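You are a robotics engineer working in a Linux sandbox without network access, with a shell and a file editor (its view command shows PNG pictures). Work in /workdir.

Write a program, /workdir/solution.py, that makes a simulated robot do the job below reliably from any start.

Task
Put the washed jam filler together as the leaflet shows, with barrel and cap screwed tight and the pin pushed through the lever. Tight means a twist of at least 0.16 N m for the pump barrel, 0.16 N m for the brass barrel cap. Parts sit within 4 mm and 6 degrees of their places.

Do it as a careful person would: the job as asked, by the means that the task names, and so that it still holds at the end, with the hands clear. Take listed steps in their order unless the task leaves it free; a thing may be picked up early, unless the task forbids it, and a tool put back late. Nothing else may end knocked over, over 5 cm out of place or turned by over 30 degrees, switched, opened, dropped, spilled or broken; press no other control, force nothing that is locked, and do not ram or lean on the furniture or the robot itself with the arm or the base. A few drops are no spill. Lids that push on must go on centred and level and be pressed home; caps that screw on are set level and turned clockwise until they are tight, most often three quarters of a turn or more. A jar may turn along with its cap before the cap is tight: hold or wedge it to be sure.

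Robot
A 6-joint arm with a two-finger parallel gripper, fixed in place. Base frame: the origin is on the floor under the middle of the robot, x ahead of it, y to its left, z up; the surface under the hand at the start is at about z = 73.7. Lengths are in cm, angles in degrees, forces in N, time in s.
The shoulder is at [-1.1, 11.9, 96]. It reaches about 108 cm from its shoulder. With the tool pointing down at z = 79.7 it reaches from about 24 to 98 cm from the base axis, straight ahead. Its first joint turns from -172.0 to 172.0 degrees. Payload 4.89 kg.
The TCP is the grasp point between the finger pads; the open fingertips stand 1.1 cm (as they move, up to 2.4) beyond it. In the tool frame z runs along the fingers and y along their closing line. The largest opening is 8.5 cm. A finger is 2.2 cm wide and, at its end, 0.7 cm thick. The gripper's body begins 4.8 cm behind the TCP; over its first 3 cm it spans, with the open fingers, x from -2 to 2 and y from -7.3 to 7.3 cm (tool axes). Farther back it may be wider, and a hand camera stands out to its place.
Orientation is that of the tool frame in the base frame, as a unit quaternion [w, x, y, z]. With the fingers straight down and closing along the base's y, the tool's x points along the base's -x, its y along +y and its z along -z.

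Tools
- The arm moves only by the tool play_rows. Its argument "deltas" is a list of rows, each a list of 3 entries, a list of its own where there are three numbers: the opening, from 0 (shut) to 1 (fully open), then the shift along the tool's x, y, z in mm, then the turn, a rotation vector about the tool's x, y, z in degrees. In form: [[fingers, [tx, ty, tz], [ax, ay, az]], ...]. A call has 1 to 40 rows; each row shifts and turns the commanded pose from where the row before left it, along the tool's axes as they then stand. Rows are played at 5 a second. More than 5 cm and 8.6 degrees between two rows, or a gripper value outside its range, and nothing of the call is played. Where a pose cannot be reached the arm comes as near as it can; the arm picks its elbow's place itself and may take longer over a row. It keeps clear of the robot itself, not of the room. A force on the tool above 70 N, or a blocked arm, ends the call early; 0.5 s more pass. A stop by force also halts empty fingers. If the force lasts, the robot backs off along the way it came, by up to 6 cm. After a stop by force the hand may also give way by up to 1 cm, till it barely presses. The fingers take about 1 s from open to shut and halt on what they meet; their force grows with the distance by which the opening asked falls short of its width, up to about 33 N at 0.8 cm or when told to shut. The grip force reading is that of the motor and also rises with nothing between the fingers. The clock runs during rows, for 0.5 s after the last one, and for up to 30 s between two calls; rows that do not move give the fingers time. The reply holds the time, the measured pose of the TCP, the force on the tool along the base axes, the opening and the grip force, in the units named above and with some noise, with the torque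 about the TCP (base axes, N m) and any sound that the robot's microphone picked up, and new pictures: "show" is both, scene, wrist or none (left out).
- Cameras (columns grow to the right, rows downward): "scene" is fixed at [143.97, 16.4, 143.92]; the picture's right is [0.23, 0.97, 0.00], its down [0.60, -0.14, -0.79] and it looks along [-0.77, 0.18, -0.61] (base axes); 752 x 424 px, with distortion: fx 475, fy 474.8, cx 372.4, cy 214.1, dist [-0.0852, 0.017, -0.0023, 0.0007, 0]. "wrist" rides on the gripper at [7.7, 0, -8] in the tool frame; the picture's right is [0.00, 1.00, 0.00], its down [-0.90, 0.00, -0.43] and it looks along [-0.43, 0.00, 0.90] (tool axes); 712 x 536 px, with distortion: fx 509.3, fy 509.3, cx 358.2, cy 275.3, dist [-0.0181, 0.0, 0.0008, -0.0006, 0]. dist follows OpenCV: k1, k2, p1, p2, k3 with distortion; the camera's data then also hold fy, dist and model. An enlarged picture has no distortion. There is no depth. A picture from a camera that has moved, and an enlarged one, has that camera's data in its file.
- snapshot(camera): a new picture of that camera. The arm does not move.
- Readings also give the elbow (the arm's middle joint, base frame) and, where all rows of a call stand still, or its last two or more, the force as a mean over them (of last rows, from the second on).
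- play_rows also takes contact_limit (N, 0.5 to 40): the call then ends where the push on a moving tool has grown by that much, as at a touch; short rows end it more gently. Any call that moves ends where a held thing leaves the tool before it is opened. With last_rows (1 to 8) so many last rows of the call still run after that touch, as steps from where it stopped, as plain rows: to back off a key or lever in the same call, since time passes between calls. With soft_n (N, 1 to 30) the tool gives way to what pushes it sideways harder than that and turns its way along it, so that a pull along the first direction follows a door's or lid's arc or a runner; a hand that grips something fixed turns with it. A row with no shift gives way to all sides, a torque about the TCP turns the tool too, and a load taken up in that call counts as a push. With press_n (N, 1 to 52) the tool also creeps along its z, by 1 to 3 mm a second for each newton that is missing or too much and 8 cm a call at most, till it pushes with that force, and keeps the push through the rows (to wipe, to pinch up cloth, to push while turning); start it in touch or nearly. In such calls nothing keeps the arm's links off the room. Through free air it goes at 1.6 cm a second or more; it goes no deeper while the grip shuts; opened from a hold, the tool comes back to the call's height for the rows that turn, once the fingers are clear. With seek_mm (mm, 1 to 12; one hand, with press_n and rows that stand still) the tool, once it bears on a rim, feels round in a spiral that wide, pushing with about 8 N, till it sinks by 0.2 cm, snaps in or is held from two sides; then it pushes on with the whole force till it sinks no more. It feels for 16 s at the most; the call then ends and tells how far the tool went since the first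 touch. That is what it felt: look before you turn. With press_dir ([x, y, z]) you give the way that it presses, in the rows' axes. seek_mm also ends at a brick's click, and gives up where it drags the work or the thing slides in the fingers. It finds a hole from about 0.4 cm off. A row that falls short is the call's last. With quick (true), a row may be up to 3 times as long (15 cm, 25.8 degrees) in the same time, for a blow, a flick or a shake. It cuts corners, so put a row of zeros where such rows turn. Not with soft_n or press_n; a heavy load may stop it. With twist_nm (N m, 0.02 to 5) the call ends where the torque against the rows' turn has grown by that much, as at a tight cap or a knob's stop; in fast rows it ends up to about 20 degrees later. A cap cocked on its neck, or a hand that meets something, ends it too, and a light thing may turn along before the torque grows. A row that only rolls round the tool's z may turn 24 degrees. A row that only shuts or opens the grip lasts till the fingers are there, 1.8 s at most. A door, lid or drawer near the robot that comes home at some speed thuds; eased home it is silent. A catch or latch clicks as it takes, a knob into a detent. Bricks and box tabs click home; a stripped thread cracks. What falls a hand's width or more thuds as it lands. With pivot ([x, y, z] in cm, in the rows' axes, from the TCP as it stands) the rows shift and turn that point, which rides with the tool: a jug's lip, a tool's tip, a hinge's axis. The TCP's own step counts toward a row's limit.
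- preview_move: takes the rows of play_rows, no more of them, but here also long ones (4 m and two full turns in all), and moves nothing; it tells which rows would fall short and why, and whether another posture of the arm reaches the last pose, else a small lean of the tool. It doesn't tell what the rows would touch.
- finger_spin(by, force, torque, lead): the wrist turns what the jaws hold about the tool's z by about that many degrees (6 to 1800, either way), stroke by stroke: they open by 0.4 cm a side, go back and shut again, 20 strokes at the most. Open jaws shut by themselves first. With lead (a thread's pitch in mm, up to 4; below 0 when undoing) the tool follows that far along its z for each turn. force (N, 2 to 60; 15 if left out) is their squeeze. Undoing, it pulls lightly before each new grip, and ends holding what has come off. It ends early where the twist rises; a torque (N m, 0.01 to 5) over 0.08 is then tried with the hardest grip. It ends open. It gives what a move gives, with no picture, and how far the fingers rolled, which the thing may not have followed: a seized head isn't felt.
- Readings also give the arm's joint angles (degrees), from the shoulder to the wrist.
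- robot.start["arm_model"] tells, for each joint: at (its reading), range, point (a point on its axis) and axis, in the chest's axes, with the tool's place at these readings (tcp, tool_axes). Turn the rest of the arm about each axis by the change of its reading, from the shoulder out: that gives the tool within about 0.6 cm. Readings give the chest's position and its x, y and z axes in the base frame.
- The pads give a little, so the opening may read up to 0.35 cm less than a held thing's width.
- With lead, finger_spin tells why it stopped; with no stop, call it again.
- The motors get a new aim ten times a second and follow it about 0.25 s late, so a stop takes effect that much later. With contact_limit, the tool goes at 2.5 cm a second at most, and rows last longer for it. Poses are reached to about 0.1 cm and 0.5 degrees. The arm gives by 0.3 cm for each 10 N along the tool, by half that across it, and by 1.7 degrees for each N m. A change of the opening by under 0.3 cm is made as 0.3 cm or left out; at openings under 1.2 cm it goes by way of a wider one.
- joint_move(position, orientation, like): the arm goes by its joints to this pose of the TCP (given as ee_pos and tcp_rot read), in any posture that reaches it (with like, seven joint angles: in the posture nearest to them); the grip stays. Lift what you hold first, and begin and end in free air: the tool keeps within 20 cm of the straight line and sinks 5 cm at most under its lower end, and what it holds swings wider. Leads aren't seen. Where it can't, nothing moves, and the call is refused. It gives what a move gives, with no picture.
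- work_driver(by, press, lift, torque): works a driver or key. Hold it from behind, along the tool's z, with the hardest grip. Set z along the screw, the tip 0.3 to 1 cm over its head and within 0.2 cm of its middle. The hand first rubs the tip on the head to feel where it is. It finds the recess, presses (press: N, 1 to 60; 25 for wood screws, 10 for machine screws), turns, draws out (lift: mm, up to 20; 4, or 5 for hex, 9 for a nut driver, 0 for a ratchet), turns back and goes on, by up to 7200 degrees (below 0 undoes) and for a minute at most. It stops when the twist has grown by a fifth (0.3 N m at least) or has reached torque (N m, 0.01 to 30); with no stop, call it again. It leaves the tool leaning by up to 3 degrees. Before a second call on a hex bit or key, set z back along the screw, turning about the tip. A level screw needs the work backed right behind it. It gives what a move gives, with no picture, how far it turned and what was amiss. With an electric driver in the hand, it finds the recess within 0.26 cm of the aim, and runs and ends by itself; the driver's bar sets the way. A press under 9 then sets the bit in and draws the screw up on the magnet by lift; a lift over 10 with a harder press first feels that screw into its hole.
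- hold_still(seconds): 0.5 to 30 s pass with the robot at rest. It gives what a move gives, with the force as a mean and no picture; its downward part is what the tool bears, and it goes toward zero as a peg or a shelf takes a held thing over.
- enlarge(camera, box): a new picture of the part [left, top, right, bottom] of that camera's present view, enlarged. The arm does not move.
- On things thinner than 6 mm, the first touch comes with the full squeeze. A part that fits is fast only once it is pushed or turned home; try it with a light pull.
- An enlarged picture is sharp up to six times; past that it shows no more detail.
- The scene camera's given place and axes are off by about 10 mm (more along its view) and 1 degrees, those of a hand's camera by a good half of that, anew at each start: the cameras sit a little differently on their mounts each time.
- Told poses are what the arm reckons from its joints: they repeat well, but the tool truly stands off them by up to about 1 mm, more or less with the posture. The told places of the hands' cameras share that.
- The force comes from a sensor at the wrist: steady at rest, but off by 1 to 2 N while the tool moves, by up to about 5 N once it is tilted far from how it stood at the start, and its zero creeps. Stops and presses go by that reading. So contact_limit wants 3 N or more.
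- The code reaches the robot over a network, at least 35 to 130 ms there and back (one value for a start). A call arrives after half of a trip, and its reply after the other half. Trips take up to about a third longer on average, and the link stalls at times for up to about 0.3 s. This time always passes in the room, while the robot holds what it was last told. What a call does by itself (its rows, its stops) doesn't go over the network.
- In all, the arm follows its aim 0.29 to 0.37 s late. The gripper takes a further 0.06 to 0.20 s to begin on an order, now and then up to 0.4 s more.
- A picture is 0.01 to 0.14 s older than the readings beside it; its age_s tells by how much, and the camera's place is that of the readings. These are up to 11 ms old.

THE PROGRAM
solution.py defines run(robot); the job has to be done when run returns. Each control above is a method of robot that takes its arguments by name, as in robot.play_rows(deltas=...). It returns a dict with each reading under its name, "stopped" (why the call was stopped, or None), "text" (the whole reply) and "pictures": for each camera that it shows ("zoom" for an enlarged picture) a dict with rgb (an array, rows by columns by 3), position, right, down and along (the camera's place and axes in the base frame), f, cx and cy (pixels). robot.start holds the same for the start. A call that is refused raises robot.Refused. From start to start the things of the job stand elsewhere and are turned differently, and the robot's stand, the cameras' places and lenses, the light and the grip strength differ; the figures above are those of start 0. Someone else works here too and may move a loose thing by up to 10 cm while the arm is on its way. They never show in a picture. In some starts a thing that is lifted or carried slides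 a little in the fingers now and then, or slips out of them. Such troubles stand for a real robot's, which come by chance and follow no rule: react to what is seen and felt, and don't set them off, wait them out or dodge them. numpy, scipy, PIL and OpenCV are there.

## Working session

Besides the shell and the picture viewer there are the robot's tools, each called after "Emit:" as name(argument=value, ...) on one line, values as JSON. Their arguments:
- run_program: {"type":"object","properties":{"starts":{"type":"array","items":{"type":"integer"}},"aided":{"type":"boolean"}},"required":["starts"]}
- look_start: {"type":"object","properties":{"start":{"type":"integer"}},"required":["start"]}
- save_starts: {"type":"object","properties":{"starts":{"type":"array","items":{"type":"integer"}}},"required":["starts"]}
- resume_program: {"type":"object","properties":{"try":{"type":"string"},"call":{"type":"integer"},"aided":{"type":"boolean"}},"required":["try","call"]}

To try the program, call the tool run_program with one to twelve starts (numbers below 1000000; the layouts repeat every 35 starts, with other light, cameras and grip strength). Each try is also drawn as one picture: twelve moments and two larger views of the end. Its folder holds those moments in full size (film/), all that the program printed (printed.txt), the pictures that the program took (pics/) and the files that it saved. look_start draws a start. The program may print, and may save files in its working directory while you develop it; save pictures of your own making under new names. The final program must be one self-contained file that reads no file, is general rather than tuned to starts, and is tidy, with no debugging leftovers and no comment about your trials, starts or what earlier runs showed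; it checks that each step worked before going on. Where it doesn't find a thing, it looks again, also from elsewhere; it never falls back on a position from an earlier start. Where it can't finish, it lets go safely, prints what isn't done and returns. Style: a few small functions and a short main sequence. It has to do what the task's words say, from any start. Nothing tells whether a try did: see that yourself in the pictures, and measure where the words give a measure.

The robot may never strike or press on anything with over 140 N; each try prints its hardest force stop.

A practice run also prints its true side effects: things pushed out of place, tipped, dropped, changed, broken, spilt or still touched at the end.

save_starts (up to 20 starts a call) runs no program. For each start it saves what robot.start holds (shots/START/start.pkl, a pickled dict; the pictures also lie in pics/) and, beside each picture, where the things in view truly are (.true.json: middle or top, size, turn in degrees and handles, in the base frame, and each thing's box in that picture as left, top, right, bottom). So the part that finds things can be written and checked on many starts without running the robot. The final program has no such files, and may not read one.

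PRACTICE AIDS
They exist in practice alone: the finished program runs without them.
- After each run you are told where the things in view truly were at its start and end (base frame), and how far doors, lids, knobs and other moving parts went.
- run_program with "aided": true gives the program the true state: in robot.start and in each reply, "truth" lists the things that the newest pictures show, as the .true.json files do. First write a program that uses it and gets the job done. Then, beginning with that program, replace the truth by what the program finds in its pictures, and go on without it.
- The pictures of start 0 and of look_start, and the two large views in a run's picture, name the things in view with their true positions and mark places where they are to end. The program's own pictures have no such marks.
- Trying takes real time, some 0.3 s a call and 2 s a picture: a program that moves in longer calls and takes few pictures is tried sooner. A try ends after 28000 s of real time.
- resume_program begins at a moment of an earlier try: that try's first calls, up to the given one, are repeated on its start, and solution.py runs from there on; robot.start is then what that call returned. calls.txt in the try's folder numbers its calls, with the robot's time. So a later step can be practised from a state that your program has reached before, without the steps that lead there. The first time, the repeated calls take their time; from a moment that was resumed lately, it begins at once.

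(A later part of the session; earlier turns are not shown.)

```bash
cd /workdir && ls && wc -l src/*.py && cat src/a_geometry.py src/b_models.py
```

```text
__pycache__
build.sh
built.py
d1.sh
exp
lg.sh
mont.py
p1.sh
pics
runs
shots
show.py
solution.py
src
start0
sub.py
tab.py
v
  246 src/a_geometry.py
   88 src/b_models.py
  338 src/c_vision.py
  105 src/d_arm.py
  108 src/e_parts.py
  205 src/f_bench.py
  103 src/g_plan.py
  127 src/h_task.py
 1320 total
"""Puts the jam filler together. Lengths are in cm, angles in degrees, forces in N.

Every part has a small solid model. The models are fitted to the edges in the cameras' pictures to
tell where a part lies or how it sits in the fingers, and they keep the arm's moves clear.
"""
import collections
import copy
import functools
import itertools

import cv2
import numpy as np
from scipy.spatial.transform import Rotation

X, Y, Z = np.eye(3)


class Failed(Exception):
    """A step did not work out."""


# ---------------------------------------------------------------- poses

def unit(v):
    return np.asarray(v, float) / (np.linalg.norm(v, axis=-1, keepdims=True) + 1e-12)


def pose(rotation=np.eye(3), place=(0, 0, 0)):
    T = np.eye(4)
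    T[:3, :3], T[:3, 3] = rotation, place
    return T


def shift(*place):
    return pose(place=np.hstack(place))


def turn(axis, degrees, about=(0, 0, 0)):
    R = cv2.Rodrigues(unit(axis) * np.radians(degrees))[0]
    return pose(R, about - R @ about)


def inv(T):
    return pose(T[:3, :3].T, -T[:3, :3].T @ T[:3, 3])


def apply(T, points):
    return np.asarray(points) @ T[:3, :3].T + T[:3, 3]


def rotvec(T):
    return Rotation.from_matrix(T[:3, :3]).as_rotvec()


def angle(a, b):
    return float(np.degrees(np.arccos(np.clip(unit(a) @ unit(b), -1, 1))))


def apart(A, B):
    """Distance and angle between two poses."""
    cosine = (np.sum(A[:3, :3] * B[:3, :3]) - 1) / 2
    return np.linalg.norm(A[:3, 3] - B[:3, 3]), np.degrees(np.arccos(np.clip(cosine, -1, 1)))


def heading(degrees):
    return np.array([np.cos(np.radians(degrees)), np.sin(np.radians(degrees)), 0])


def frame(place, z, y):
    """The pose with this z axis and a y axis as near to y as can be."""
    x = unit(np.cross(y, z))
    return pose(np.c_[x, np.cross(unit(z), x), unit(z)], place)


def swing(a, b, about=(0, 0, 0)):
    """The least turn that takes direction a to direction b."""
    return turn(np.cross(a, b) + 1e-9 * np.cross(a, [1, 2, 3]), angle(a, b), about)


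def upright(T):
    return swing(T[:3, 2], Z, T[:3, 3]) @ T


def between(A, B, step, step_degrees):
    """Poses on the straight way from A (left out) to B."""
    length, degrees = apart(A, B)
    count, axis = int(max(length / step, degrees / step_degrees)) + 1, rotvec(inv(A) @ B)
    return [shift((B - A)[:3, 3] * k) @ A @ turn(axis, degrees * k) for k in np.arange(1, count + 1) / count]


# ---------------------------------------------------------------- solids

class Solid:
    """A profile of (radius, height) points, anticlockwise, swept round a point or a rectangle."""

    def __init__(self, profile, colour, half=(0, 0), at=np.eye(4), drawn=True):
        self.profile, self.half = np.array(profile, float), np.array(half, float)
        self.colour, self.at, self.back, self.drawn = colour, at, inv(at), drawn
        self.sides = np.roll(self.profile, -1, 0) - self.profile
        self.normals = unit(self.sides[:, ::-1] * [1, -1])
        low, high = self.profile.min(0), self.profile.max(0)
        self.middle = apply(at, [0, 0, (low[1] + high[1]) / 2])
        self.radius = np.hypot(np.linalg.norm(half) + high[0], (high[1] - low[1]) / 2)

    def _field(self):
        """The signed distance to the profile, as a table with its first cell and cell size."""
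        cell = max(0.02, np.ptp(self.profile, axis=0).max() / 400)
        low = np.array([0, self.profile[:, 1].min()]) - 0.5
        corners = np.where((self.profile[:, :1] == 0) & [True, False], -1, self.profile)
        inside = np.zeros(((self.profile.max(0) + 0.5 - low) / cell).astype(int)[::-1], np.uint8)
        cv2.fillPoly(inside, [np.round((corners - low) / cell).astype(np.int32)], 1)
        depth = np.maximum(cv2.distanceTransform(inside, cv2.DIST_L2, 5) - 1, 0)
        return (cv2.distanceTransform(1 - inside, cv2.DIST_L2, 5) - depth) * cell, low, cell

    def distance(self, points):
        table, low, cell = self._field
        p = apply(self.back, points)
        out = np.maximum(np.abs(p[:, :2]) - self.half, 0)
        r, z = (np.hypot(out[:, 0], out[:, 1]) - low[0]) / cell, (p[:, 2] - low[1]) / cell
        i, j = np.minimum(r, table.shape[1] - 1), np.clip(z, 0, table.shape[0] - 1)
        near = table[(j + 0.5).astype(int), (i + 0.5).astype(int)]
        beyond = np.hypot(r - i, z - j) * cell
        return np.where(beyond > 0, np.sqrt(near ** 2 + beyond * (beyond + 1)), near)

    def ring(self, radius, spacing):
        """Points of the swept outline at this radius, and their outward directions."""
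        count = max(4, 4 * round(2 * np.pi * radius / spacing / 4))
        a = (np.arange(count) + 0.5) * 2 * np.pi / count
        outward = np.c_[np.cos(a), np.sin(a)]
        feet, outward = [np.sign(outward) * self.half], [outward]
        for k, sign in itertools.product((0, 1), (-1, 1)):
            count = round(2 * self.half[1 - k] / spacing)
            along = ((np.arange(count) + 0.5) / max(count, 1) * 2 - 1)[:, None] * np.eye(2)[1 - k]
            feet.append((along + sign * np.eye(2)[k]) * self.half)
            outward.append(np.tile(sign * np.eye(2)[k], (count, 1)))
        return np.vstack(feet) + radius * np.vstack(outward), np.vstack(outward)

    @functools.lru_cache(256)
    def skin(self, spacing, start=0.0):
        """Points all over the surface, and their normals."""
        points, normals = [np.zeros((0, 3))], [np.zeros((0, 3))]
        for corner, side, normal in zip(self.profile, self.sides, self.normals):
            count = int(np.ceil(np.linalg.norm(side) / spacing - start))
            for r, z in corner + np.outer((np.arange(count) + start) / max(count, 1), side):
                if r > 0:
                    xy, out = self.ring(r, spacing)
                    points.append(np.c_[xy, np.full(len(xy), z)])
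                    normals.append(np.c_[out * normal[0], np.full(len(xy), normal[1])])
            if (corner[0] == 0) != (corner[0] + side[0] == 0):
                x, y = np.meshgrid(*[np.linspace(-h, h, int(2 * h / spacing) + 3)[1:-1] for h in self.half])
                points.append(np.c_[x.ravel(), y.ravel(), np.full(x.size, corner[1])])
                normals.append(np.tile([0, 0, normal[1]], (x.size, 1)))
        return apply(self.at, np.vstack(points)), np.vstack(normals) @ self.at[:3, :3].T

    @functools.lru_cache(256)
    def _rims(self, spacing):
        """Per point of the profile's swept corners: place, tangent, both normals, sharpness."""
        rows = []
        for (r, z), after, before in zip(self.profile, self.normals, np.roll(self.normals, 1, 0)):
            if r > 0:
                xy, out = self.ring(r, spacing if self.half.any() else min(spacing, r * 0.6))
                one = np.ones(len(xy))
                row = np.c_[xy, z * one, -out[:, 1], out[:, 0], 0 * one, out * before[0], before[1] * one,
                            out * after[0], after[1] * one, (before @ after < 0.8) * one]
                rows.append(row[4:] if self.half.any() and r < spacing else row)
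        return np.split(np.vstack(rows), [3, 6, 9, 12], axis=1)

    def edges(self, eye, spacing):
        """Points and tangents of the creases and outlines that face the eye."""
        eye = apply(self.back, eye)
        p, tangent, before, after, sharp = self._rims(spacing)
        one, other = np.sum((eye - p) * before, 1) > 0, np.sum((eye - p) * after, 1) > 0
        keep = (one != other) | (one & (sharp[:, 0] > 0))
        points, tangents = [p[keep]], [tangent[keep]]
        feet = {(a * self.half[0], b * self.half[1]) for a in (-1, 1) for b in (-1, 1)}
        for corner, side, normal in zip(self.profile, self.sides, self.normals):
            count = round(np.hypot(*side) / spacing)
            if count == 0 or abs(normal[0]) < 0.1 or corner[0] == 0:
                continue
            r, z = (corner + np.outer((np.arange(count) + 0.5) / count, side)).T
            for foot, sign in itertools.product(feet, (-1, 1)):
                ex, ey = eye[:2] - foot
                cosine = (corner @ normal - eye[2] * normal[1]) / (normal[0] * np.hypot(ex, ey) + 1e-9)
                if abs(cosine) < 1:
                    a = np.arctan2(ey, ex) + sign * np.arccos(cosine)
                    out = np.array([np.cos(a), np.sin(a)])
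                    if min(out * foot) >= 0:
                        points.append(np.column_stack([foot + r[:, None] * out, z]))
                        tangents.append(np.tile(unit([*(out * side[0]), side[1]]), (count, 1)))
        return apply(self.at, np.vstack(points)), np.vstack(tangents) @ self.at[:3, :3].T


def rod(outline, colour, **more):
    """A turned solid without a bore."""
    return Solid([(0, outline[0][1]), *outline, (0, outline[-1][1])], colour, **more)


def tube(inner, outer, low, high, colour, **more):
    return Solid([(inner, low), (outer, low), (outer, high), (inner, high)], colour, **more)


def block(xs, ys, zs, colour, bevel=0.0, at=np.eye(4), drawn=True):
    r, low, high = bevel or 0.03, min(zs), max(zs)
    arc = [(r * np.cos(a), r - r * np.sin(a)) for a in np.radians([90, 60, 30, 0])] if bevel else [(r, 0)]
    return rod([(a, low + b) for a, b in arc] + [(a, high - b) for a, b in arc[::-1]], colour, drawn=drawn,
               half=(np.ptp(xs) / 2 - r, np.ptp(ys) / 2 - r), at=at @ shift(np.mean(xs), np.mean(ys), 0))


class Shape:
    """Solids that are fixed to each other."""

    def __init__(self, *solids):
        self.solids = solids
        points = self.points(1.0)
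        self.middle = (points.min(0) + points.max(0)) / 2
        self.radius = np.linalg.norm(points - self.middle, axis=1).max()

    @functools.lru_cache(128)
    def points(self, spacing):
        return np.vstack([solid.skin(spacing)[0] for solid in self.solids])

    def distance(self, points):
        return np.min([solid.distance(points) for solid in self.solids], axis=0)

    def hides(self, points, eye):
        """Which points lie behind this shape as seen from the eye."""
        ray = unit(eye - points)
        nearest = np.sum((self.middle - points) * ray, 1)
        chord = self.radius ** 2 - np.sum((points + ray * nearest[:, None] - self.middle) ** 2, 1)
        half = np.sqrt(np.maximum(chord, 0))
        gone = np.maximum(nearest - half, 0.08)
        end = np.minimum(nearest + half, np.linalg.norm(eye - points, axis=1))
        hidden, live = np.zeros(len(points), bool), np.flatnonzero(gone < end)
        while len(live):
            d = self.distance(points[live] + ray[live] * gone[live, None])
            hidden[live] = d < -0.015
            gone[live] += np.maximum(d, np.clip(gone[live] * 0.3, 0.06, 0.25))
            live = live[~hidden[live] & (gone[live] < end[live])]
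        return hidden

    def edges(self, eye, spacing):
        found = [solid.edges(eye, spacing) for solid in self.solids if solid.drawn]
        points, tangents = (np.vstack(column) for column in zip(*found))
        seen = ~self.hides(points, eye)
        return points[seen], tangents[seen]


# ---------------------------------------------------------------- the things of the job

def wire_ring(radius, height, wire):
    around = np.radians(np.arange(0, 360, 30))
    return Solid(np.c_[radius + wire * np.cos(around), height + wire * np.sin(around)], "steel")


# Places on the base, whose origin is on the table under the barrel's axis.
PORT = shift(0, -5.7, 4.52) @ turn(X, 90)
FORK = shift(-7.5, 0, 17.1) @ turn(X, 90)
SOCKET = shift(0, 9.51, 0)
TRAY = shift(0, -10.11, 1.1)

TABLE_HALF, TABLE_HEIGHT = np.array([60, 31]), 73.7
TABLE = Shape(block((-60, 60), (-31, 31), (-3, 0), "wood"))
BASE = Shape(
    block((-10.02, 5.98), (-14.18, 13.53), (0.1, 1.09), "steel", 0.15),
    block((-2.98, 2.98), (-3.47, 12.49), (1.09, 5.89), "steel", 0.15),
    Solid([(0.85, 5.89), (1.96, 5.89), (1.96, 6.93), (1.8, 7.09), (0.95, 7.09), (0.85, 6.99)], "steel"),
    Solid([(1.75, 5.89), (2.4, 5.89), (2.4, 7.34), (1.9, 7.34), (1.75, 7.19)], "steel", at=SOCKET),
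    Solid([(0.63, -2.23), (1.26, -2.23), (1.26, 0), (0.78, 0), (0.63, -0.15)], "steel", at=PORT),
    tube(0.04, 0.37, 0, 0.32, "black", half=(2.9, 3.7), at=TRAY),
    block((-8.69, -6.31), (-1.14, 1.14), (1.09, 16.15), "steel", 0.15),
    block((-8.69, -8.45), (-0.55, 0.55), (16.15, 17.39), "steel"),
    tube(0.42, 1.19, 0.55, 1.15, "steel", at=FORK),
    tube(0.42, 1.19, -1.15, -0.55, "steel", at=FORK))
RACK = Shape(
    block((-10, 10), (-8.5, 8.5), (0, 0.5), "green", 0.12),
    *[block((x - a, x + a), (y - b, y + b), (0.5, top), "green") for x, y, a, b, top in [
        (-5.6, 6.0, 0.25, 0.8, 2.5), (2.0, 6.0, 0.25, 0.8, 2.5), (-4.05, -1.35, 0.78, 0.25, 2.7),
        (-4.05, -5.35, 1.3, 0.25, 2.1), (5.55, 1.1, 1.05, 0.25, 2.3), (5.55, -5.95, 0.88, 0.25, 2.6)]])
STAND = Shape(rod([(4.5, 0), (4.5, 0.5), (2.2, 0.5), (2.2, 1.5), (1.83, 1.5), (1.83, 0.5)], "green"))
LEAFLET = Shape(
    block((-21, 21), (0, 30.1), (-0.4, 0), "white", at=shift(0, -9.65, 0.55) @ turn(X, 60)),
    block((-21, 21), (-9, 9.65), (0, 0.3), "white"),
    block((-14, 14), (0, 18), (0, 4), "white", at=shift(0, 9.65, 0) @ turn(X, 104), drawn=False))

PAN = Shape(rod([(0.5, 0), (0.5, 1.8), (0.3, 1.8), (0.3, 0.24)], "black", half=(2.28, 3.09)))
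NOZZLE = Shape(rod([(0.48, 0), (0.59, 0.11), (0.59, 2.2), (1.14, 2.2), (1.14, 4.02), (0.43, 4.25),
                    (0.43, 8.6), (0.26, 9.6)], "steel"))
VALVE = Shape(rod([(0.72, 0), (0.8, 0.08), (0.8, 1.2), (1.21, 1.2), (1.21, 1.5), (1.05, 1.7), (0.6, 1.7),
                   (0.6, 3.1), (0.5, 3.2)], "red"))
SPRING = Shape(wire_ring(1.59, 3.42, 0.11), tube(1.52, 1.66, 0, 3.25, "steel"))
BARREL = Shape(Solid([(2.1, 0), (2.45, 0), (2.45, 5.96), (2.28, 5.96), (2.28, 7), (2.1, 7)], "steel"))
PISTON = Shape(rod([(1.85, 0), (1.95, 0.1), (1.95, 0.68)], "white"), rod([(1.95, 0.68), (1.95, 0.98)], "black"),
               rod([(1.95, 0.98), (1.95, 1.55)], "white"), rod([(0.6, 1.55), (0.6, 5.6), (0.5, 5.7)], "steel"))
CAP = Shape(Solid([(2.35, 0), (2.78, 0), (2.78, 1.6), (2.66, 1.71), (0.65, 1.71), (0.65, 1.1), (2.35, 1.1)], "yellow"))
LEVER = Shape(tube(0.42, 0.9, -0.5, 0.5, "steel", at=turn(X, 90)),
              block((-0.59, 0.59), (-0.48, 0.48), (0.75, 10.55), "steel"),
              rod([(0.87, 10.55), (1.03, 15.0), (0.72, 15.5)], "black"))
PIN = Shape(rod([(0.16, 0), (0.28, 0.18), (0.28, 3.02)], "steel"),
            rod([(0.7, 3.02), (0.8, 3.12), (0.8, 5.22), (0.65, 5.38)], "blue"))
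HOPPER = Shape(Solid([(1.3, 0), (1.69, 0), (1.69, 1.36), (2.4, 1.36), (2.4, 3.4), (5.2, 6.8), (5.2, 12), (4.9, 12),
                      (4.9, 6.9), (1.3, 3.4)], "white"))
LID = Shape(rod([(4.8, 0), (4.8, 0.62), (5.4, 0.62), (5.4, 0.93)], "yellow"),
            rod([(1.05, 0.93), (1.05, 3.1), (0.85, 3.3)], "black"))


def blanket(height):
    """The space over the table in which things may stand that have not been seen yet."""
    return Shape(block((-58, 58), (-29, 29), (0, height), "wood"))


def fingertip(gap):
    """How far the fingertips stand beyond the TCP at this opening."""
    return np.sqrt(32.5 - (gap / 2 - 0.55) ** 2) - 3.36


@functools.lru_cache(128)
def fingers(gap):
    y, tip, solids = gap / 2, fingertip(gap), []
    knee, hinge = np.array([0, y + 1.9, tip - 4.5]), np.array([0, 6.1, -6.3 - 0.36 * gap])
    for side in (np.eye(4), turn(Z, 180)):
        solids += [block((-1.1, 1.1), (y, y + 0.73), (tip - 3.7, tip), "black", at=side),
                   block((-0.8, 0.8), (y + 0.7, y + 1.42), (tip - 3.7, tip - 0.55), "black", at=side, drawn=False),
                   block((-1.95, 1.95), (y + 0.1, y + 1.5), (tip - 5.6, tip - 3.65), "black", at=side, drawn=False),
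                   block((-1.4, 1.4), (-0.75, 0.75), (-0.7, np.linalg.norm(hinge - knee) + 0.7), "black",
                         at=side @ frame(knee, hinge - knee, Y), drawn=False)]
    return Shape(*solids)


PALM = Shape(block((-2, 2), (-4.2, 4.2), (-9, -4.8), "black"),
             block((-3, 3), (-3.8, 3.8), (-10, -6.8), "black"),
             rod([(4, -20), (4, -8.5)], "black"),
             block((-5.8, -3), (-1.8, 1.8), (-12, -7.2), "black"),
             block((3, 10.6), (-1.9, 1.9), (-11.8, -7.2), "black"))
```

```bash
cd /workdir && cat src/c_vision.py
```

```text
# ---------------------------------------------------------------- pictures

COLOURS = ["steel", "white", "black", "red", "blue", "yellow", "green", "wood", "ground"]
RECOGNISED = 0.33  # the least likeness at which a thing counts as seen


class Body:
    """A shape at a pose, in the room or in the tool's frame, and how sure that pose is."""

    def __init__(self, shape, T, doubt=(1, 1, 1, 5, 5, 5), on_tool=False):
        self.shape, self.on_tool = shape, on_tool
        self.expect(T, doubt)

    def expect(self, T, doubt):
        self.T, self.prior, self.doubt = T, T, np.r_[doubt[:3], np.radians(doubt[3:])]

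    @property
    def middle(self):
        return apply(self.T, self.shape.middle)


def ramp(values, zero, one):
    return np.clip((values - zero) / (one - zero), 0, 1)


class View:
    """A picture. Its camera is a Body: the true place of the lens against the told one."""

    def __init__(self, picture, camera, tool, gap):
        axes = Rotation.from_matrix(np.c_[picture["right"], picture["down"], picture["along"]])
        self.told, self.camera, self.tool = pose(axes.as_matrix(), picture["position"]), camera, tool
        self.f, self.centre, self.rgb = picture["f"], np.array([picture["cx"], picture["cy"]]), picture["rgb"]
        self.size = np.array(self.rgb.shape[1::-1])
        self.hand = [Body(fingers(round(gap, 1)), np.eye(4), on_tool=True)]
        if "dist" in picture:
            lens = np.array([[self.f, 0, picture["cx"]], [0, self.f, picture["cy"]], [0, 0, 1]])
            self.rgb = cv2.undistort(self.rgb, lens, np.array(picture["dist"]))

    def to_lens(self, body=None):
        room = inv(self.told @ self.camera.T)
        return room if body is None else room @ self.tool @ body.T if body.on_tool else room @ body.T

    def pixels(self, points):
        return points[..., :2] / np.maximum(points[..., 2:], 0.5) * self.f + self.centre

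    def shows(self, point, border=0):
        pixel = self.pixels(apply(self.to_lens(), point))
        return np.all((pixel > border) & (pixel < self.size - border), axis=-1)

    def slopes(self):
        lab = cv2.GaussianBlur(cv2.cvtColor(self.rgb.astype(np.float32) / 255, cv2.COLOR_RGB2Lab), (0, 0), 1.0)
        return cv2.Sobel(lab, -1, 1, 0, scale=1 / 8), cv2.Sobel(lab, -1, 0, 1, scale=1 / 8)

    def colours(self):
        """How much each pixel looks like each of COLOURS (0 to 255), judged against the wood."""
        rgb = cv2.GaussianBlur(self.rgb.astype(np.float32), (0, 0), 0.8)
        warm, gold = np.moveaxis(-np.diff(np.log(rgb + 8), axis=2), 2, 0)
        wood = (warm > 0.1) & (warm < 0.6) & (gold > 0.3) & (gold < 0.9) & (rgb[..., 0] > 90)
        enough = wood.mean() > 0.05
        tint = (warm + gold) / (np.median((warm + gold)[wood]) if enough else 0.8)
        light = rgb.max(2) / (np.median(rgb[wood, 0]) if enough else 190)
        blue = ramp(gold, -0.08, -0.3) * ramp(warm, 0, -0.2)
        green = ramp(warm, -0.08, -0.25) * ramp(gold, 0, 0.15)
        red = ramp(warm - gold, 0.25, 0.55)
        yellow = ramp(gold - 0.6 * warm, 0.38, 0.58) * (1 - green)
        black = ramp(light, 0.55, 0.3) * (1 - green) * (1 - blue) * ramp(tint, 1.2, 0.8)
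        steel = ramp(tint, 0.85, 0.5) * (1 - green) * (1 - blue) * ramp(light, 0.15, 0.35)
        white = ramp(tint, 0.75, 0.45) * (1 - green) * (1 - blue) * ramp(light, 0.5, 0.85)
        wood = ramp(tint, 0.5, 0.8) * (1 - yellow) * (1 - red) * (1 - black) * (1 - green)
        return (np.dstack([steel, white, black, red, blue, yellow, green, wood, green + wood]) * 255).astype(np.uint8)

    def lines(self):
        """How strong an edge each pixel has in each of eight directions (0 to 255)."""
        gx, gy = self.slopes
        doubled = np.sum(gy * gy - gx * gx, 2) - 2j * np.sum(gx * gy, 2)
        size = np.sqrt(np.abs(doubled))
        strength = size ** 2 / (size ** 2 + 4) * 255
        return np.dstack([ramp((doubled * np.exp(-0.25j * np.pi * k)).real / (size ** 2 + 1e-6), 0.5, 0.9) * strength
                          for k in range(8)]).astype(np.uint8)

    def covered(self, bodies):
        """A mask of the pixels that these bodies take up."""
        mask = np.zeros(self.size[::-1], np.uint8)
        for body in bodies:
            for solid in body.shape.solids:
                outline = self.pixels(apply(self.to_lens(body), solid.skin(1.0)[0]))
                cv2.fillConvexPoly(mask, cv2.convexHull(outline.astype(np.int32)), 1)
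        return mask

    def uncovered(self, bodies):
        """A mask of the pixels that show neither the fingers nor one of these bodies."""
        return cv2.erode(1 - self.covered(self.hand + bodies), np.ones((7, 7)), borderValue=0)


# ---------------------------------------------------------------- fitting shapes to edges

class Sighting:
    """A body's visible edge points in a view, each with the picture's edges across from it."""

    def __init__(self, body, view, reach, others=()):
        self.body, self.view = body, view
        lens = view.to_lens(body)
        points, tangents = body.shape.edges(inv(lens)[:3, 3], np.clip(round(body.shape.radius / 25, 2), 0.12, 0.4))
        seen = apply(lens, points)
        keep = np.all((view.pixels(seen) > 4) & (view.pixels(seen) < view.size - 5), axis=1) & (seen[:, 2] > 2)
        for other in [*view.hand, *others]:
            if other.shape is not body.shape:
                back = inv(view.to_lens(other))
                keep[keep] = ~other.shape.hides(apply(back, seen[keep]), back[:3, 3])
        self.points, pixels = points[keep], view.pixels(seen[keep])
        self.normals = unit(view.pixels(apply(lens, (points + 0.01 * tangents)[keep])) - pixels)[:, ::-1] * [1, -1]
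        self.scale = view.f / np.median(seen[keep, 2]) if keep.any() else 1
        self.owner, self.place, self.strength = np.zeros((3, 0), int)
        if keep.any():
            self._scan(pixels, int(reach * self.scale + 4))

    def _scan(self, pixels, width):
        grid = (pixels[:, None] + self.normals[:, None] * np.arange(-width, width + 1)[:, None]).astype(np.float32)
        gx, gy = (cv2.remap(slope, grid, None, cv2.INTER_LINEAR) for slope in self.view.slopes)
        across = np.linalg.norm(gx * self.normals[:, :1, None] + gy * self.normals[:, 1:, None], axis=2)
        before, peak, after = across[:, :-2], across[:, 1:-1], across[:, 2:]
        at = np.nonzero((peak > before) & (peak >= after) & (peak > 0.3))
        fraction = 0.5 * (before - after)[at] / (before - 2 * peak + after)[at]
        squareness = peak[at] ** 2 / np.sum(gx ** 2 + gy ** 2, 2)[:, 1:-1][at]
        self.owner = at[0]
        self.place = np.sum(pixels * self.normals, 1)[at[0]] + at[1] + 1 - width + fraction
        self.strength = peak[at] / (peak[at] + 2) * squareness ** 6

    def match(self, tolerance):
        """The points in the lens's frame, their miss in pixels, and how well an edge backs each."""
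        seen = apply(self.view.to_lens(self.body), self.points)
        miss = self.place - np.sum(self.view.pixels(seen) * self.normals, 1)[self.owner]
        weight = self.strength * np.exp(-0.5 * (miss / np.hypot(tolerance * self.scale, 0.8)) ** 2)
        total = np.bincount(self.owner, weight, len(seen))
        return seen, np.bincount(self.owner, weight * miss, len(seen)) / (total + 1e-9), total / (total + 0.25)


def adjust(sightings, free, tolerance):
    """One least-squares step of the free bodies and cameras toward the edges."""
    rows, misses = [], []
    for k, body in enumerate(free):
        rows.append(np.zeros((6, len(free), 6)))
        rows[-1][:, k] = np.kron(np.eye(2), body.T[:3, :3]) / body.doubt[:, None]
        misses.append(np.r_[(body.prior - body.T)[:3, 3], rotvec(body.prior @ inv(body.T))] / body.doubt)
    for s in sightings:
        seen, miss, backing = s.match(tolerance)
        weight = np.sqrt(backing / max(1, len(seen) / 150)) / np.hypot(0.03 * s.scale, 1)
        pull = np.c_[s.normals, -np.sum(s.normals * seen[:, :2], 1) / seen[:, 2]] * (weight * s.view.f / seen[:, 2])[:, None]
        rows.append(np.zeros((len(seen), len(free), 6)))
        misses.append(miss * weight)
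        if s.body in free:
            own = pull @ s.view.to_lens(s.body)[:3, :3]
            rows[-1][:, free.index(s.body)] = np.c_[own, np.cross(s.points, own)]
        if s.view.camera in free:
            rows[-1][:, free.index(s.view.camera)] = -np.c_[pull, np.cross(seen, pull)]
    J = np.vstack(rows).reshape(-1, 6 * len(free))
    for body, step in zip(free, np.linalg.solve(J.T @ J, J.T @ np.concatenate(misses)).reshape(-1, 6)):
        body.T = body.T @ pose(cv2.Rodrigues(step[3:])[0], step[:3])


def sight(bodies, views, reach, others):
    return [Sighting(body, view, reach, others) for body in bodies for view in views
            if body.on_tool or view.shows(apply(body.T, body.shape.points(2.0))).any()]


def support(sightings):
    """The share of the edge points that the pictures bear out."""
    backing = np.concatenate([np.zeros(8)] + [s.match(0.03)[2] for s in sightings])
    return float(np.mean(ramp(backing, 0.2, 0.55)))


def fit(bodies, views, reaches=(0.5, 0.2, 0.08), others=(), free=None):
    """Moves the bodies onto their edges, looking ever less far. Returns the support."""
    for reach in reaches:
        sightings = sight(bodies, views, reach, others)
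        for share in (0.5, 0.5, 0.35, 0.25, 0.18, 0.18):
            adjust(sightings, bodies if free is None else free, reach * share)
    return support(sightings)


def colour_match(body, views, others=()):
    """How far the body's visible surface has its colours in the pictures."""
    spacing, found = round(body.shape.radius / 7, 2), [np.zeros(1)]
    for view, solid in itertools.product(views, [s for s in body.shape.solids if s.drawn]):
        lens, (points, normals) = view.to_lens(body), solid.skin(spacing, 0.5)
        seen = apply(lens, points[np.sum(unit(inv(lens)[:3, 3] - points) * normals, 1) > 0.4])
        seen = seen[np.all((view.pixels(seen) > 0) & (view.pixels(seen) < view.size - 1), axis=1)]
        for other in {body, *view.hand, *others} if len(seen) else ():
            back = inv(view.to_lens(other))
            seen = seen[~other.shape.hides(apply(back, seen), back[:3, 3])]
        u, v = np.round(view.pixels(seen)).astype(int).T
        found.append(view.colours[v, u, COLOURS.index(solid.colour)] / 255)
    return float(np.mean(np.concatenate(found)))


def likeness(body, views, others=()):
    """From 0 to 1, how much the pictures look as if the body were there."""
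    return support(sight([body], views, 0.1, others)) * min(1, 0.25 + 1.5 * colour_match(body, views, others))


# ---------------------------------------------------------------- searching for a shape

class Template:
    """A resting shape seen from above: coloured spots, spots of ground round it, and edges."""

    def __init__(self, shape, rest):
        eye, spots = apply(inv(rest), [0.1, 0.2, 300]), []
        for solid in (s for s in shape.solids if s.drawn):
            points, normals = solid.skin(round(min(shape.radius / 14, 0.6), 2), 0.1)
            points = (points - 0.15 * normals)[(normals @ rest[2, :3] > -0.1) & ~shape.hides(points + 0.05 * normals, eye)]
            spots.append(np.c_[apply(rest, points), np.full(len(points), COLOURS.index(solid.colour))])
        outline = cv2.convexHull(apply(rest, shape.points(0.5))[:, :2].astype(np.float32))[:, 0]
        ways = np.array([heading(a)[:2] for a in range(15, 360, 30)])
        reach = np.max(outline @ ways.T, axis=0) + 0.5 + shape.radius / 8
        halo = ways * np.min(reach / np.maximum(ways @ ways.T, 1e-3), axis=1)[:, None]
        around = COLOURS.index("wood" if shape.solids[0].colour == "green" else "ground")
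        self.spots, self.halo = self.thin(np.vstack(spots), 26), np.c_[halo, np.zeros(12), np.full(12, around)]
        points, tangents = shape.edges(eye, round(shape.radius / 20, 2))
        edges = np.c_[apply(rest, points), apply(rest, points + 0.1 * tangents)]
        self.edges = self.thin(edges[np.abs(tangents @ rest[2, :3]) < 0.95], 70)

    @staticmethod
    def thin(rows, count):
        """So many rows whose points lie far from each other."""
        chosen, gaps = [], np.full(len(rows), np.inf)
        for _ in range(count):
            chosen.append(rows[np.argmax(gaps)])
            gaps = np.minimum(gaps, np.linalg.norm(rows[:, :3] - chosen[-1][:3], axis=1))
        return np.array(chosen)

    def likely(self, places, views, masks):
        """Those places round which the pictures show the most of the shape's colours."""
        colours, found, seen = np.unique(self.spots[:, 3]).astype(int), 0, 0.2
        middles = places + np.mean(self.spots[:, 2]) * Z
        for view, mask in zip(views, masks):
            u, v = np.clip(view.pixels(apply(view.to_lens(), middles)), 0, view.size - 1).astype(int).T
            found += cv2.blur(view.colours[..., colours].max(2) * mask, (15, 15))[v, u] * mask[v, u].astype(float)
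            seen += mask[v, u]
        return places[np.argsort(-found / seen)[:1500]]

    def score(self, guesses, views, masks, tolerance=None):
        """Scores rows of (x, y, z, yaw) by colour, by the ground round them and, given a tolerance, by edges."""
        sums, counts = np.zeros((2, 3, len(guesses)))
        for view, mask in zip(views, masks):
            inside = np.flatnonzero(view.shows(guesses[:, :3], -60))
            probes = [(view.colours, *self._project(spots[:, :3], guesses[inside], view), spots[:, 3])
                      for spots in (self.spots, self.halo)]
            if tolerance and len(inside):
                start, end = (self._project(p, guesses[inside], view) for p in np.hsplit(self.edges, 2))
                width = int(tolerance * view.f / np.linalg.norm(guesses[inside[0], :3] - view.told[:3, 3])) | 1
                probes.append((cv2.dilate(view.lines, np.ones((width, width))), *start,
                               np.round(np.arctan2(*(end - start)[::-1]) * 8 / np.pi) % 8))
            for k, (picture, *index) in enumerate(probes):
                u, v, layer = (values.astype(int) for values in index)
                sums[k, inside] += np.mean(picture[v, u, layer] * mask[v, u], 1)
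                counts[k, inside] += np.mean(mask[v, u], 1)
        return [0.7, 0.3, 1] @ (sums / 255 / (counts + 0.15))

    @staticmethod
    def _project(points, guesses, view):
        lens, (x, y, z) = view.to_lens(), points.T
        terms = np.c_[np.cos(guesses[:, 3]), np.sin(guesses[:, 3]), np.ones(len(guesses))].astype(np.float32)
        places = apply(lens, guesses[:, :3]).astype(np.float32)
        u, v, depth = (terms @ np.array([a * x + b * y, b * x - a * y, c * z], np.float32) + places[:, k:k + 1]
                       for k, (a, b, c) in enumerate(lens[:3, :3]))
        scale = np.float32(view.f) / np.maximum(depth, 1)
        return np.array([np.clip(w * scale + float(c + 0.5), 0, int(n - 1)) for w, c, n in zip((u, v), view.centre, view.size)])


def best_spread(guesses, scores, cell, each, count):
    """The best guesses, at most so many in each square cell."""
    order = np.argsort(-scores)[:60 * count]
    key = np.floor(guesses[order, :2] / cell) @ [1, 1000]
    grouped = np.argsort(key, kind="stable")
    rank = np.arange(len(key)) - np.searchsorted(key[grouped], key[grouped])
    return guesses[order[np.sort(grouped[rank < each])[:count]]]


def search(shape, rest, views, masks, ground, lifts=(0,), round_=False, count=4):
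    """Likely poses of a resting shape, from coarse to fine. ground(step) gives the places to try."""
    template, step = Template(shape, rest), max(0.5, shape.radius / 8)
    yaw_step = 0 if round_ else 2 * np.pi / np.clip(round(6 * shape.radius / step), 16, 36)
    places = template.likely(ground(step) + np.median(lifts) * Z, views, masks)
    yaws = np.arange(0, 6.28, yaw_step or 7)
    guesses = np.c_[np.repeat(places, len(yaws), 0), np.tile(yaws, len(places))]
    scores = np.concatenate([template.score(chunk, views, masks) for chunk in np.array_split(guesses, 1 + len(guesses) // 8000)])
    guesses = best_spread(guesses, scores, 6 * step, 3 if round_ else 20, 400)
    cell = np.array([step, step, np.ptp(lifts), yaw_step])
    while cell[0] > 0.2:
        cell /= 2
        guesses = (guesses[:, None] + list(itertools.product(*[{-size / 2, size / 2} for size in cell]))).reshape(-1, 4)
        guesses = best_spread(guesses, template.score(guesses, views, masks, cell[0]), 3, 40, 300)
    found = []
    while len(guesses) and len(found) < count:
        found += [shift(guesses[0, :3]) @ turn(Z, np.degrees(guesses[0, 3]) + flip) @ rest
                  for flip in ([0] if round_ else [0, 180])]
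        gaps = guesses - guesses[0]
        guesses = guesses[(np.hypot(gaps[:, 0], gaps[:, 1]) > 1.2) | (np.cos(2 * gaps[:, 3]) < 0.3)]
    return found


def resting(shape, T):
    """This attitude of the shape, set down on z = 0 with its middle over the origin."""
    return shift(-apply(T, shape.middle)[:2], -apply(T, shape.points(0.3))[:, 2].min()) @ T


def plan_of(views, masks, height):
    """Maps of a level plane, a cm to the pixel: how far any picture shows bare ground there, and where one looks."""
    x, y = np.meshgrid(*[np.arange(-160.0, 161)] * 2)
    bare, seen = 0, 0
    for view, mask in zip(views, masks):
        pixels = view.pixels(apply(view.to_lens(), np.dstack([x, y, 0 * x + height]))).astype(np.float32)
        mask = cv2.remap(mask, pixels, None, cv2.INTER_NEAREST)
        bare = np.maximum(bare, mask * cv2.remap(view.colours[..., -1] / 255, pixels, None, cv2.INTER_LINEAR))
        seen = np.maximum(seen, mask)
    return bare ** 2, seen


def best_rectangle(plan, size, height, border=0):
    """The pose of a rectangle that has the most of the map inside, and the least in a border round it."""
    found = []
    for yaw in range(180):
        turned = cv2.warpAffine(plan, cv2.getRotationMatrix2D((160, 160), yaw, 1), plan.shape)
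        inner, outer = (cv2.boxFilter(turned, -1, tuple(np.add(size, 2 * more)), normalize=False) for more in (0, border))
        _, score, _, place = cv2.minMaxLoc(3 * inner - 2 * outer)
        found.append((score, yaw, place))
    _, yaw, place = max(found)
    return turn(Z, yaw) @ shift(place[0] - 160.5, place[1] - 160.5, height)


def find_table(views, height):
    bare, seen = plan_of(views, [view.uncovered([]) for view in views], height)
    return best_rectangle(bare - 0.15 * seen, 2 * TABLE_HALF, height)
```

```bash
cd /workdir && cat src/d_arm.py src/e_parts.py
```

```text
# ---------------------------------------------------------------- the arm

SHOULDER = np.array([6.0, 0, 96])
UPPER_ARM, FOREARM, WRIST_SIDE, WRIST, HAND = 42.5, 39.2, 13.4, 10.0, 24.22
JOINT_RANGES = np.array([[-165, 165], [-90, 108], [14, 160], [-60, 268], [20, 160], [-171, 171]])
OPEN = 8.5


def joints_for(T):
    """The joint angles that put the tool at this pose with the elbow up, or None."""
    z = T[:3, 2]
    centre = T[:3, 3] - HAND * z - SHOULDER
    if np.hypot(*centre[:2]) < 20:
        return None
    q1 = np.arctan2(centre[1], centre[0]) - np.arcsin(WRIST_SIDE / np.hypot(*centre[:2]))
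    plane = np.array([[np.cos(q1), np.sin(q1), 0], [-np.sin(q1), np.cos(q1), 0], Z])
    (x, y, z), centre = T[:3, :3].T @ plane.T, plane @ centre
    link = unit([-z[2], 0, z[0]])
    out, _, up = centre - WRIST * link
    cosine = (out ** 2 + up ** 2 - UPPER_ARM ** 2 - FOREARM ** 2) / (2 * UPPER_ARM * FOREARM)
    q3 = np.arccos(np.clip(cosine, -1, 1))
    q2 = np.arctan2(out, up) - np.arctan2(FOREARM * np.sin(q3), UPPER_ARM + FOREARM * cosine)
    q = np.degrees([q1, q2, q3, q2 + q3 + np.arctan2(link[2], link[0]), np.arccos(np.clip(z[1], -1, 1)),
                    np.arctan2(y @ link, -x @ link)])
    return q if np.all((q > JOINT_RANGES[:, 0]) & (q < JOINT_RANGES[:, 1])) else None


def arm_at(joints):
    """The tool's pose, and balls (x, y, z, radius) that enclose the arm's links."""
    q1, q2, q3, q4, q5, q6 = np.radians(joints)
    out, side, pitch = heading(joints[0]), heading(joints[0] + 90), q2 + q3 - q4
    link, down = out * np.cos(pitch) - Z * np.sin(pitch), -out * np.sin(pitch) - Z * np.cos(pitch)
    z, across = side * np.cos(q5) + down * np.sin(q5), side * np.sin(q5) - down * np.cos(q5)
    elbow = SHOULDER + UPPER_ARM * (out * np.sin(q2) + Z * np.cos(q2))
    wrist = elbow + FOREARM * (out * np.sin(q2 + q3) + Z * np.cos(q2 + q3))
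    centre = wrist + WRIST_SIDE * side + WRIST * link
    links = [(SHOULDER + 13.8 * side, elbow + 13.8 * side, 7.5, 8), (elbow, wrist, 6, 10),
             (wrist - 3 * side, wrist + WRIST_SIDE * side, 5.5, 5), (centre - 13 * link, centre, 5.5, 5),
             (centre - 3 * z, centre + 5 * z, 5.5, 3)]
    balls = np.vstack([np.linspace([*a, radius], [*b, radius], count) for a, b, radius, count in links])
    axes = [across * np.sin(q6) - link * np.cos(q6), across * np.cos(q6) + link * np.sin(q6), z]
    return pose(np.transpose(axes), centre + HAND * z), balls


def balls_on(points, radius):
    return np.c_[points, np.full(len(points), radius)]


@functools.lru_cache(128)
def hand_balls(gap):
    return np.vstack([balls_on(PALM.points(1.5), 0.7)] + [
        balls_on(solid.skin(0.4)[0], 0) if solid.drawn else balls_on(solid.skin(0.8)[0], 0.1)
        for solid in fingers(gap).solids])


def joint_way(a, b, step):
    """Joint angles from a (left out) to b, so that no point of the hand goes farther than step at a time."""
    poses = [arm_at(q)[0] for q in np.linspace(a, b, 7)]
    length, degrees = 6 * np.max([apart(*pair) for pair in zip(poses, poses[1:])], axis=0)
    return list(np.linspace(a, b, int(max(length, degrees * 0.53) / step) + 2)[1:])


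class Arm:
    """The robot's controls, and its latest readings."""

    def __init__(self, robot):
        self.robot, self.opening = robot, robot.start["finger_gap"]
        self.read(robot.start)

    def read(self, reply):
        w, x, y, z = reply["tcp_rot"]
        self.T = pose(Rotation.from_quat([x, y, z, w]).as_matrix(), reply["ee_pos"])
        self.joints = np.delete(reply["joint angles"], 2)
        self.gap, self.force, self.torque = reply["finger_gap"], np.array(reply["force"]), np.array(reply["torque"])
        return reply

    def follow(self, poses, **options):
        """Plays the poses as rows. Returns why the arm stopped early, or None."""
        for first in range(0, len(poses), 40):
            chunk = poses[first:first + 40]
            steps = [inv(a) @ b for a, b in zip([self.T] + chunk, chunk)]
            rows = [[float(np.clip(self.opening / OPEN, 0, 1)), (10 * step[:3, 3]).tolist(),
                     np.degrees(rotvec(step)).tolist()] for step in steps]
            stopped = self.read(self.robot.play_rows(deltas=rows, **options))["stopped"]
            if stopped:
                return stopped
        return None

    def line(self, goal, step=2.0, **options):
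        return self.follow(between(self.T, goal, step, 6) + [goal], **options)

    def grip(self, opening):
        self.opening = min(opening, OPEN)
        self.follow([self.T] * 3)

    def rest(self):
        """The steady force on the tool."""
        reply = self.read(self.robot.hold_still(seconds=0.5))
        return np.array(reply.get("mean force", self.force))

    def picture(self, camera, box=None):
        height, width = self.robot.start["pictures"][camera]["rgb"].shape[:2]
        return self.robot.enlarge(camera=camera, box=box or [0, 0, width, height])["pictures"]["zoom"]


# ---------------------------------------------------------------- how things lie, are held and go in

UPRIGHT, LYING, FLAT, UPSIDE_DOWN = np.eye(4), turn(Y, 90), turn(X, 90), turn(Y, 180)
ROUND, TWO_FOLD = range(0, 360, 15), (0, 180)
ON_RACK = (-0.2, 1.6)
Grip = collections.namedtuple("Grip", "T width cost")


def pinches(points, width, bites, pitches, roll=0, cost=0.0):
    """Grips in a part's frame. Pitch 0 comes from its top end; the fingertips pass the point by the bite."""
    return [Grip(turn(Z, roll) @ shift(point) @ turn(Y, 180 + pitch) @ shift(0, 0, bite - fingertip(width)),
                 width, cost + 2 * (bites[0] - bite)) for point in points for bite in bites for pitch in pitches]


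def side_pinches(heights, width, depths, roll=0, cost=0.0):
    """Grips across a thin part that lies low. The pads' leading corners pass its axis by the depth."""
    grips = []
    for (rank, height), depth, lean, flip in itertools.product(enumerate(heights), depths, both_ways(0, 14, 28, 42), TWO_FOLD):
        slope, side = np.tan(np.radians(abs(lean) + 0.01)), np.sign(lean + 0.01)
        touch = min(depth * (slope + 1 / slope), 2.2 * np.hypot(1, slope))
        corner = shift(depth, 0, height + side * (touch / 2 - depth * slope))
        grips.append(Grip(turn(Z, roll) @ corner @ turn(Y, 90 + lean) @ shift(1.1 * side, 0, -fingertip(width)) @ turn(Z, flip),
                          width, cost + 0.4 * rank + 3 * (depths[0] - depth)))
    return grips


def both_ways(*pitches):
    return sorted({sign * pitch for pitch in pitches for sign in (-1, 1)}, key=abs)


class Thing:
    """Something on the table: the attitudes it is usually found in, and how high over the table."""

    def __init__(self, name, shape, usual=(UPRIGHT,), lifts=(0,), symmetry=(0,), unusual=()):
        self.name, self.shape, self.lifts, self.symmetry = name, shape, lifts, symmetry
        self.usual = [resting(shape, T) for T in usual]
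        self.rests = self.usual + [resting(shape, T) for T in unusual]
        lean = 6 if lifts is ON_RACK else 0.15
        self.doubt = (0.5, 0.5, 0.03 + max(lifts) / 2, lean, lean, 5)

    def is_round(self, rest):
        """Whether it looks the same from all sides in this attitude."""
        return self.symmetry is ROUND and abs(rest[2, 2]) > 0.98


class Part(Thing):
    """A part of the filler: its seat on the base, the way out of that seat, and its grips.

    The spare grips serve only to set it down in a handier pose.
    """

    def __init__(self, name, shape, seat, out, grips, spare_grips=(), symmetry=ROUND, **more):
        super().__init__(name, shape, symmetry=symmetry, **more)
        self.seat, self.out, self.grips, self.seating = seat, np.array(out, float), [*grips, *spare_grips], len(grips)

    def lookalikes(self, T):
        """This pose, and those that it is easily taken for from afar."""
        if abs(T[2, 2]) > 0.3:
            return [T]
        rolls = (0, 90) if self.symmetry is TWO_FOLD else (0,)
        middle = apply(T, self.shape.middle)
        return [turn(Z, flip, middle) @ T @ turn(Z, roll) for flip in TWO_FOLD for roll in rolls]

    def equivalents(self, T):
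        """All poses that are the same as this one, given the part's symmetry."""
        if self.symmetry is ROUND and abs(T[2, 2]) < 0.98:
            T = frame(T[:3, 3], T[:3, 2], np.cross(Z, T[:3, 2]))
        return [T @ turn(Z, roll) for roll in self.symmetry]


FROM_TOP = both_ways(0, 12, 24, 36)

base = Thing("base", BASE, lifts=(-1.5, 1.5))
leaflet = Thing("leaflet", LEAFLET)
rack = Thing("drying rack", RACK)
stand = Thing("hopper stand", STAND, symmetry=ROUND)
table = Thing("table", TABLE)

pan = Part("drip pan", PAN, TRAY, 0.4 * Z,
           pinches([1.2 * Z], 5.56, [0.6, 0.35], FROM_TOP, roll=90),
           pinches([1.2 * Z], 7.18, [0.6], FROM_TOP, cost=1.5),
           symmetry=TWO_FOLD, unusual=[UPSIDE_DOWN, FLAT])
nozzle = Part("nozzle", NOZZLE, PORT @ shift(0, 0, -2.2), -2.2 * Y,
              side_pinches([3.6], 2.28, [0.8, 0.5]) + side_pinches([5.7, 7.2], 0.86, [0.8, 0.5, 0.25], cost=0.6),
              usual=[LYING], lifts=ON_RACK)
valve = Part("valve", VALVE, shift(0, 0, 5.9), 1.2 * Z, pinches([2.5 * Z], 1.2, [0.6, 0.3], FROM_TOP),
             unusual=[turn(Y, 110), turn(Y, 70)])
spring = Part("spring", SPRING, shift(0, 0, 7.08), 2 * Z, pinches([2.2 * Z], 3.7, [0.9], FROM_TOP), unusual=[LYING])
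barrel = Part("barrel", BARREL, shift(0, 0, 5.9), 4.8 * Z, pinches([5 * Z], 4.9, [0.9], [0]),
              pinches([4 * Z], 4.9, [1.3], both_ways(25, 35, 45, 55, 70, 90, 110, 135)),
              usual=[LYING], unusual=[UPRIGHT, UPSIDE_DOWN])
piston = Part("piston", PISTON, shift(0, 0, 10.62), 2.3 * Z, pinches([4.4 * Z], 1.2, [1], FROM_TOP), unusual=[LYING])
cap = Part("cap", CAP, shift(0, 0, 11.8), 4.6 * Z, pinches([0.9 * Z], 5.56, [0.6], [0]),
           pinches([0.9 * Z], 5.56, [0.3, 0], FROM_TOP, cost=0.6), unusual=[UPSIDE_DOWN, LYING])
lever = Part("lever", LEVER, shift(FORK[:3, 3]) @ LYING, 2.2 * Z,
             side_pinches([6.2, 7.8, 4.6, 9.2, 2.8], 0.96, [0.55, 0.3]),
             side_pinches([6.2, 9.2, 3.2], 1.18, [0.45, 0.2], roll=90),
             symmetry=TWO_FOLD, usual=[LYING, FLAT], lifts=ON_RACK)
pin = Part("pin", PIN, FORK @ shift(0, 0, -1.87), -3.05 * Y, side_pinches([4.45], 1.6, [0.55, 0.3]),
           [Grip(shift(0, 0, 2.69) @ FLAT @ grip.T, 5.38, 1) for grip in pinches([0.6 * X, -0.6 * X], 5.38, [0.3], [0])],
           usual=[LYING], lifts=ON_RACK)
hopper = Part("hopper", HOPPER, SOCKET @ shift(0, 0, 5.98), 1.4 * Z,
              pinches([(0, 5, 10.8), (0, -5, 10.8)], 0.42, [1.2], both_ways(0, 15, 30)),
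              usual=[UPRIGHT, turn(Y, 63)], lifts=(0, 0.5), unusual=[LYING])
lid = Part("lid", LID, SOCKET @ shift(0, 0, 17.36), 0.7 * Z, pinches([2.2 * Z], 2.1, [0.9, 0.6], FROM_TOP))
THINGS = [rack, hopper, stand, lid, cap, pan, valve, lever, pin, piston, barrel, nozzle, spring]
```

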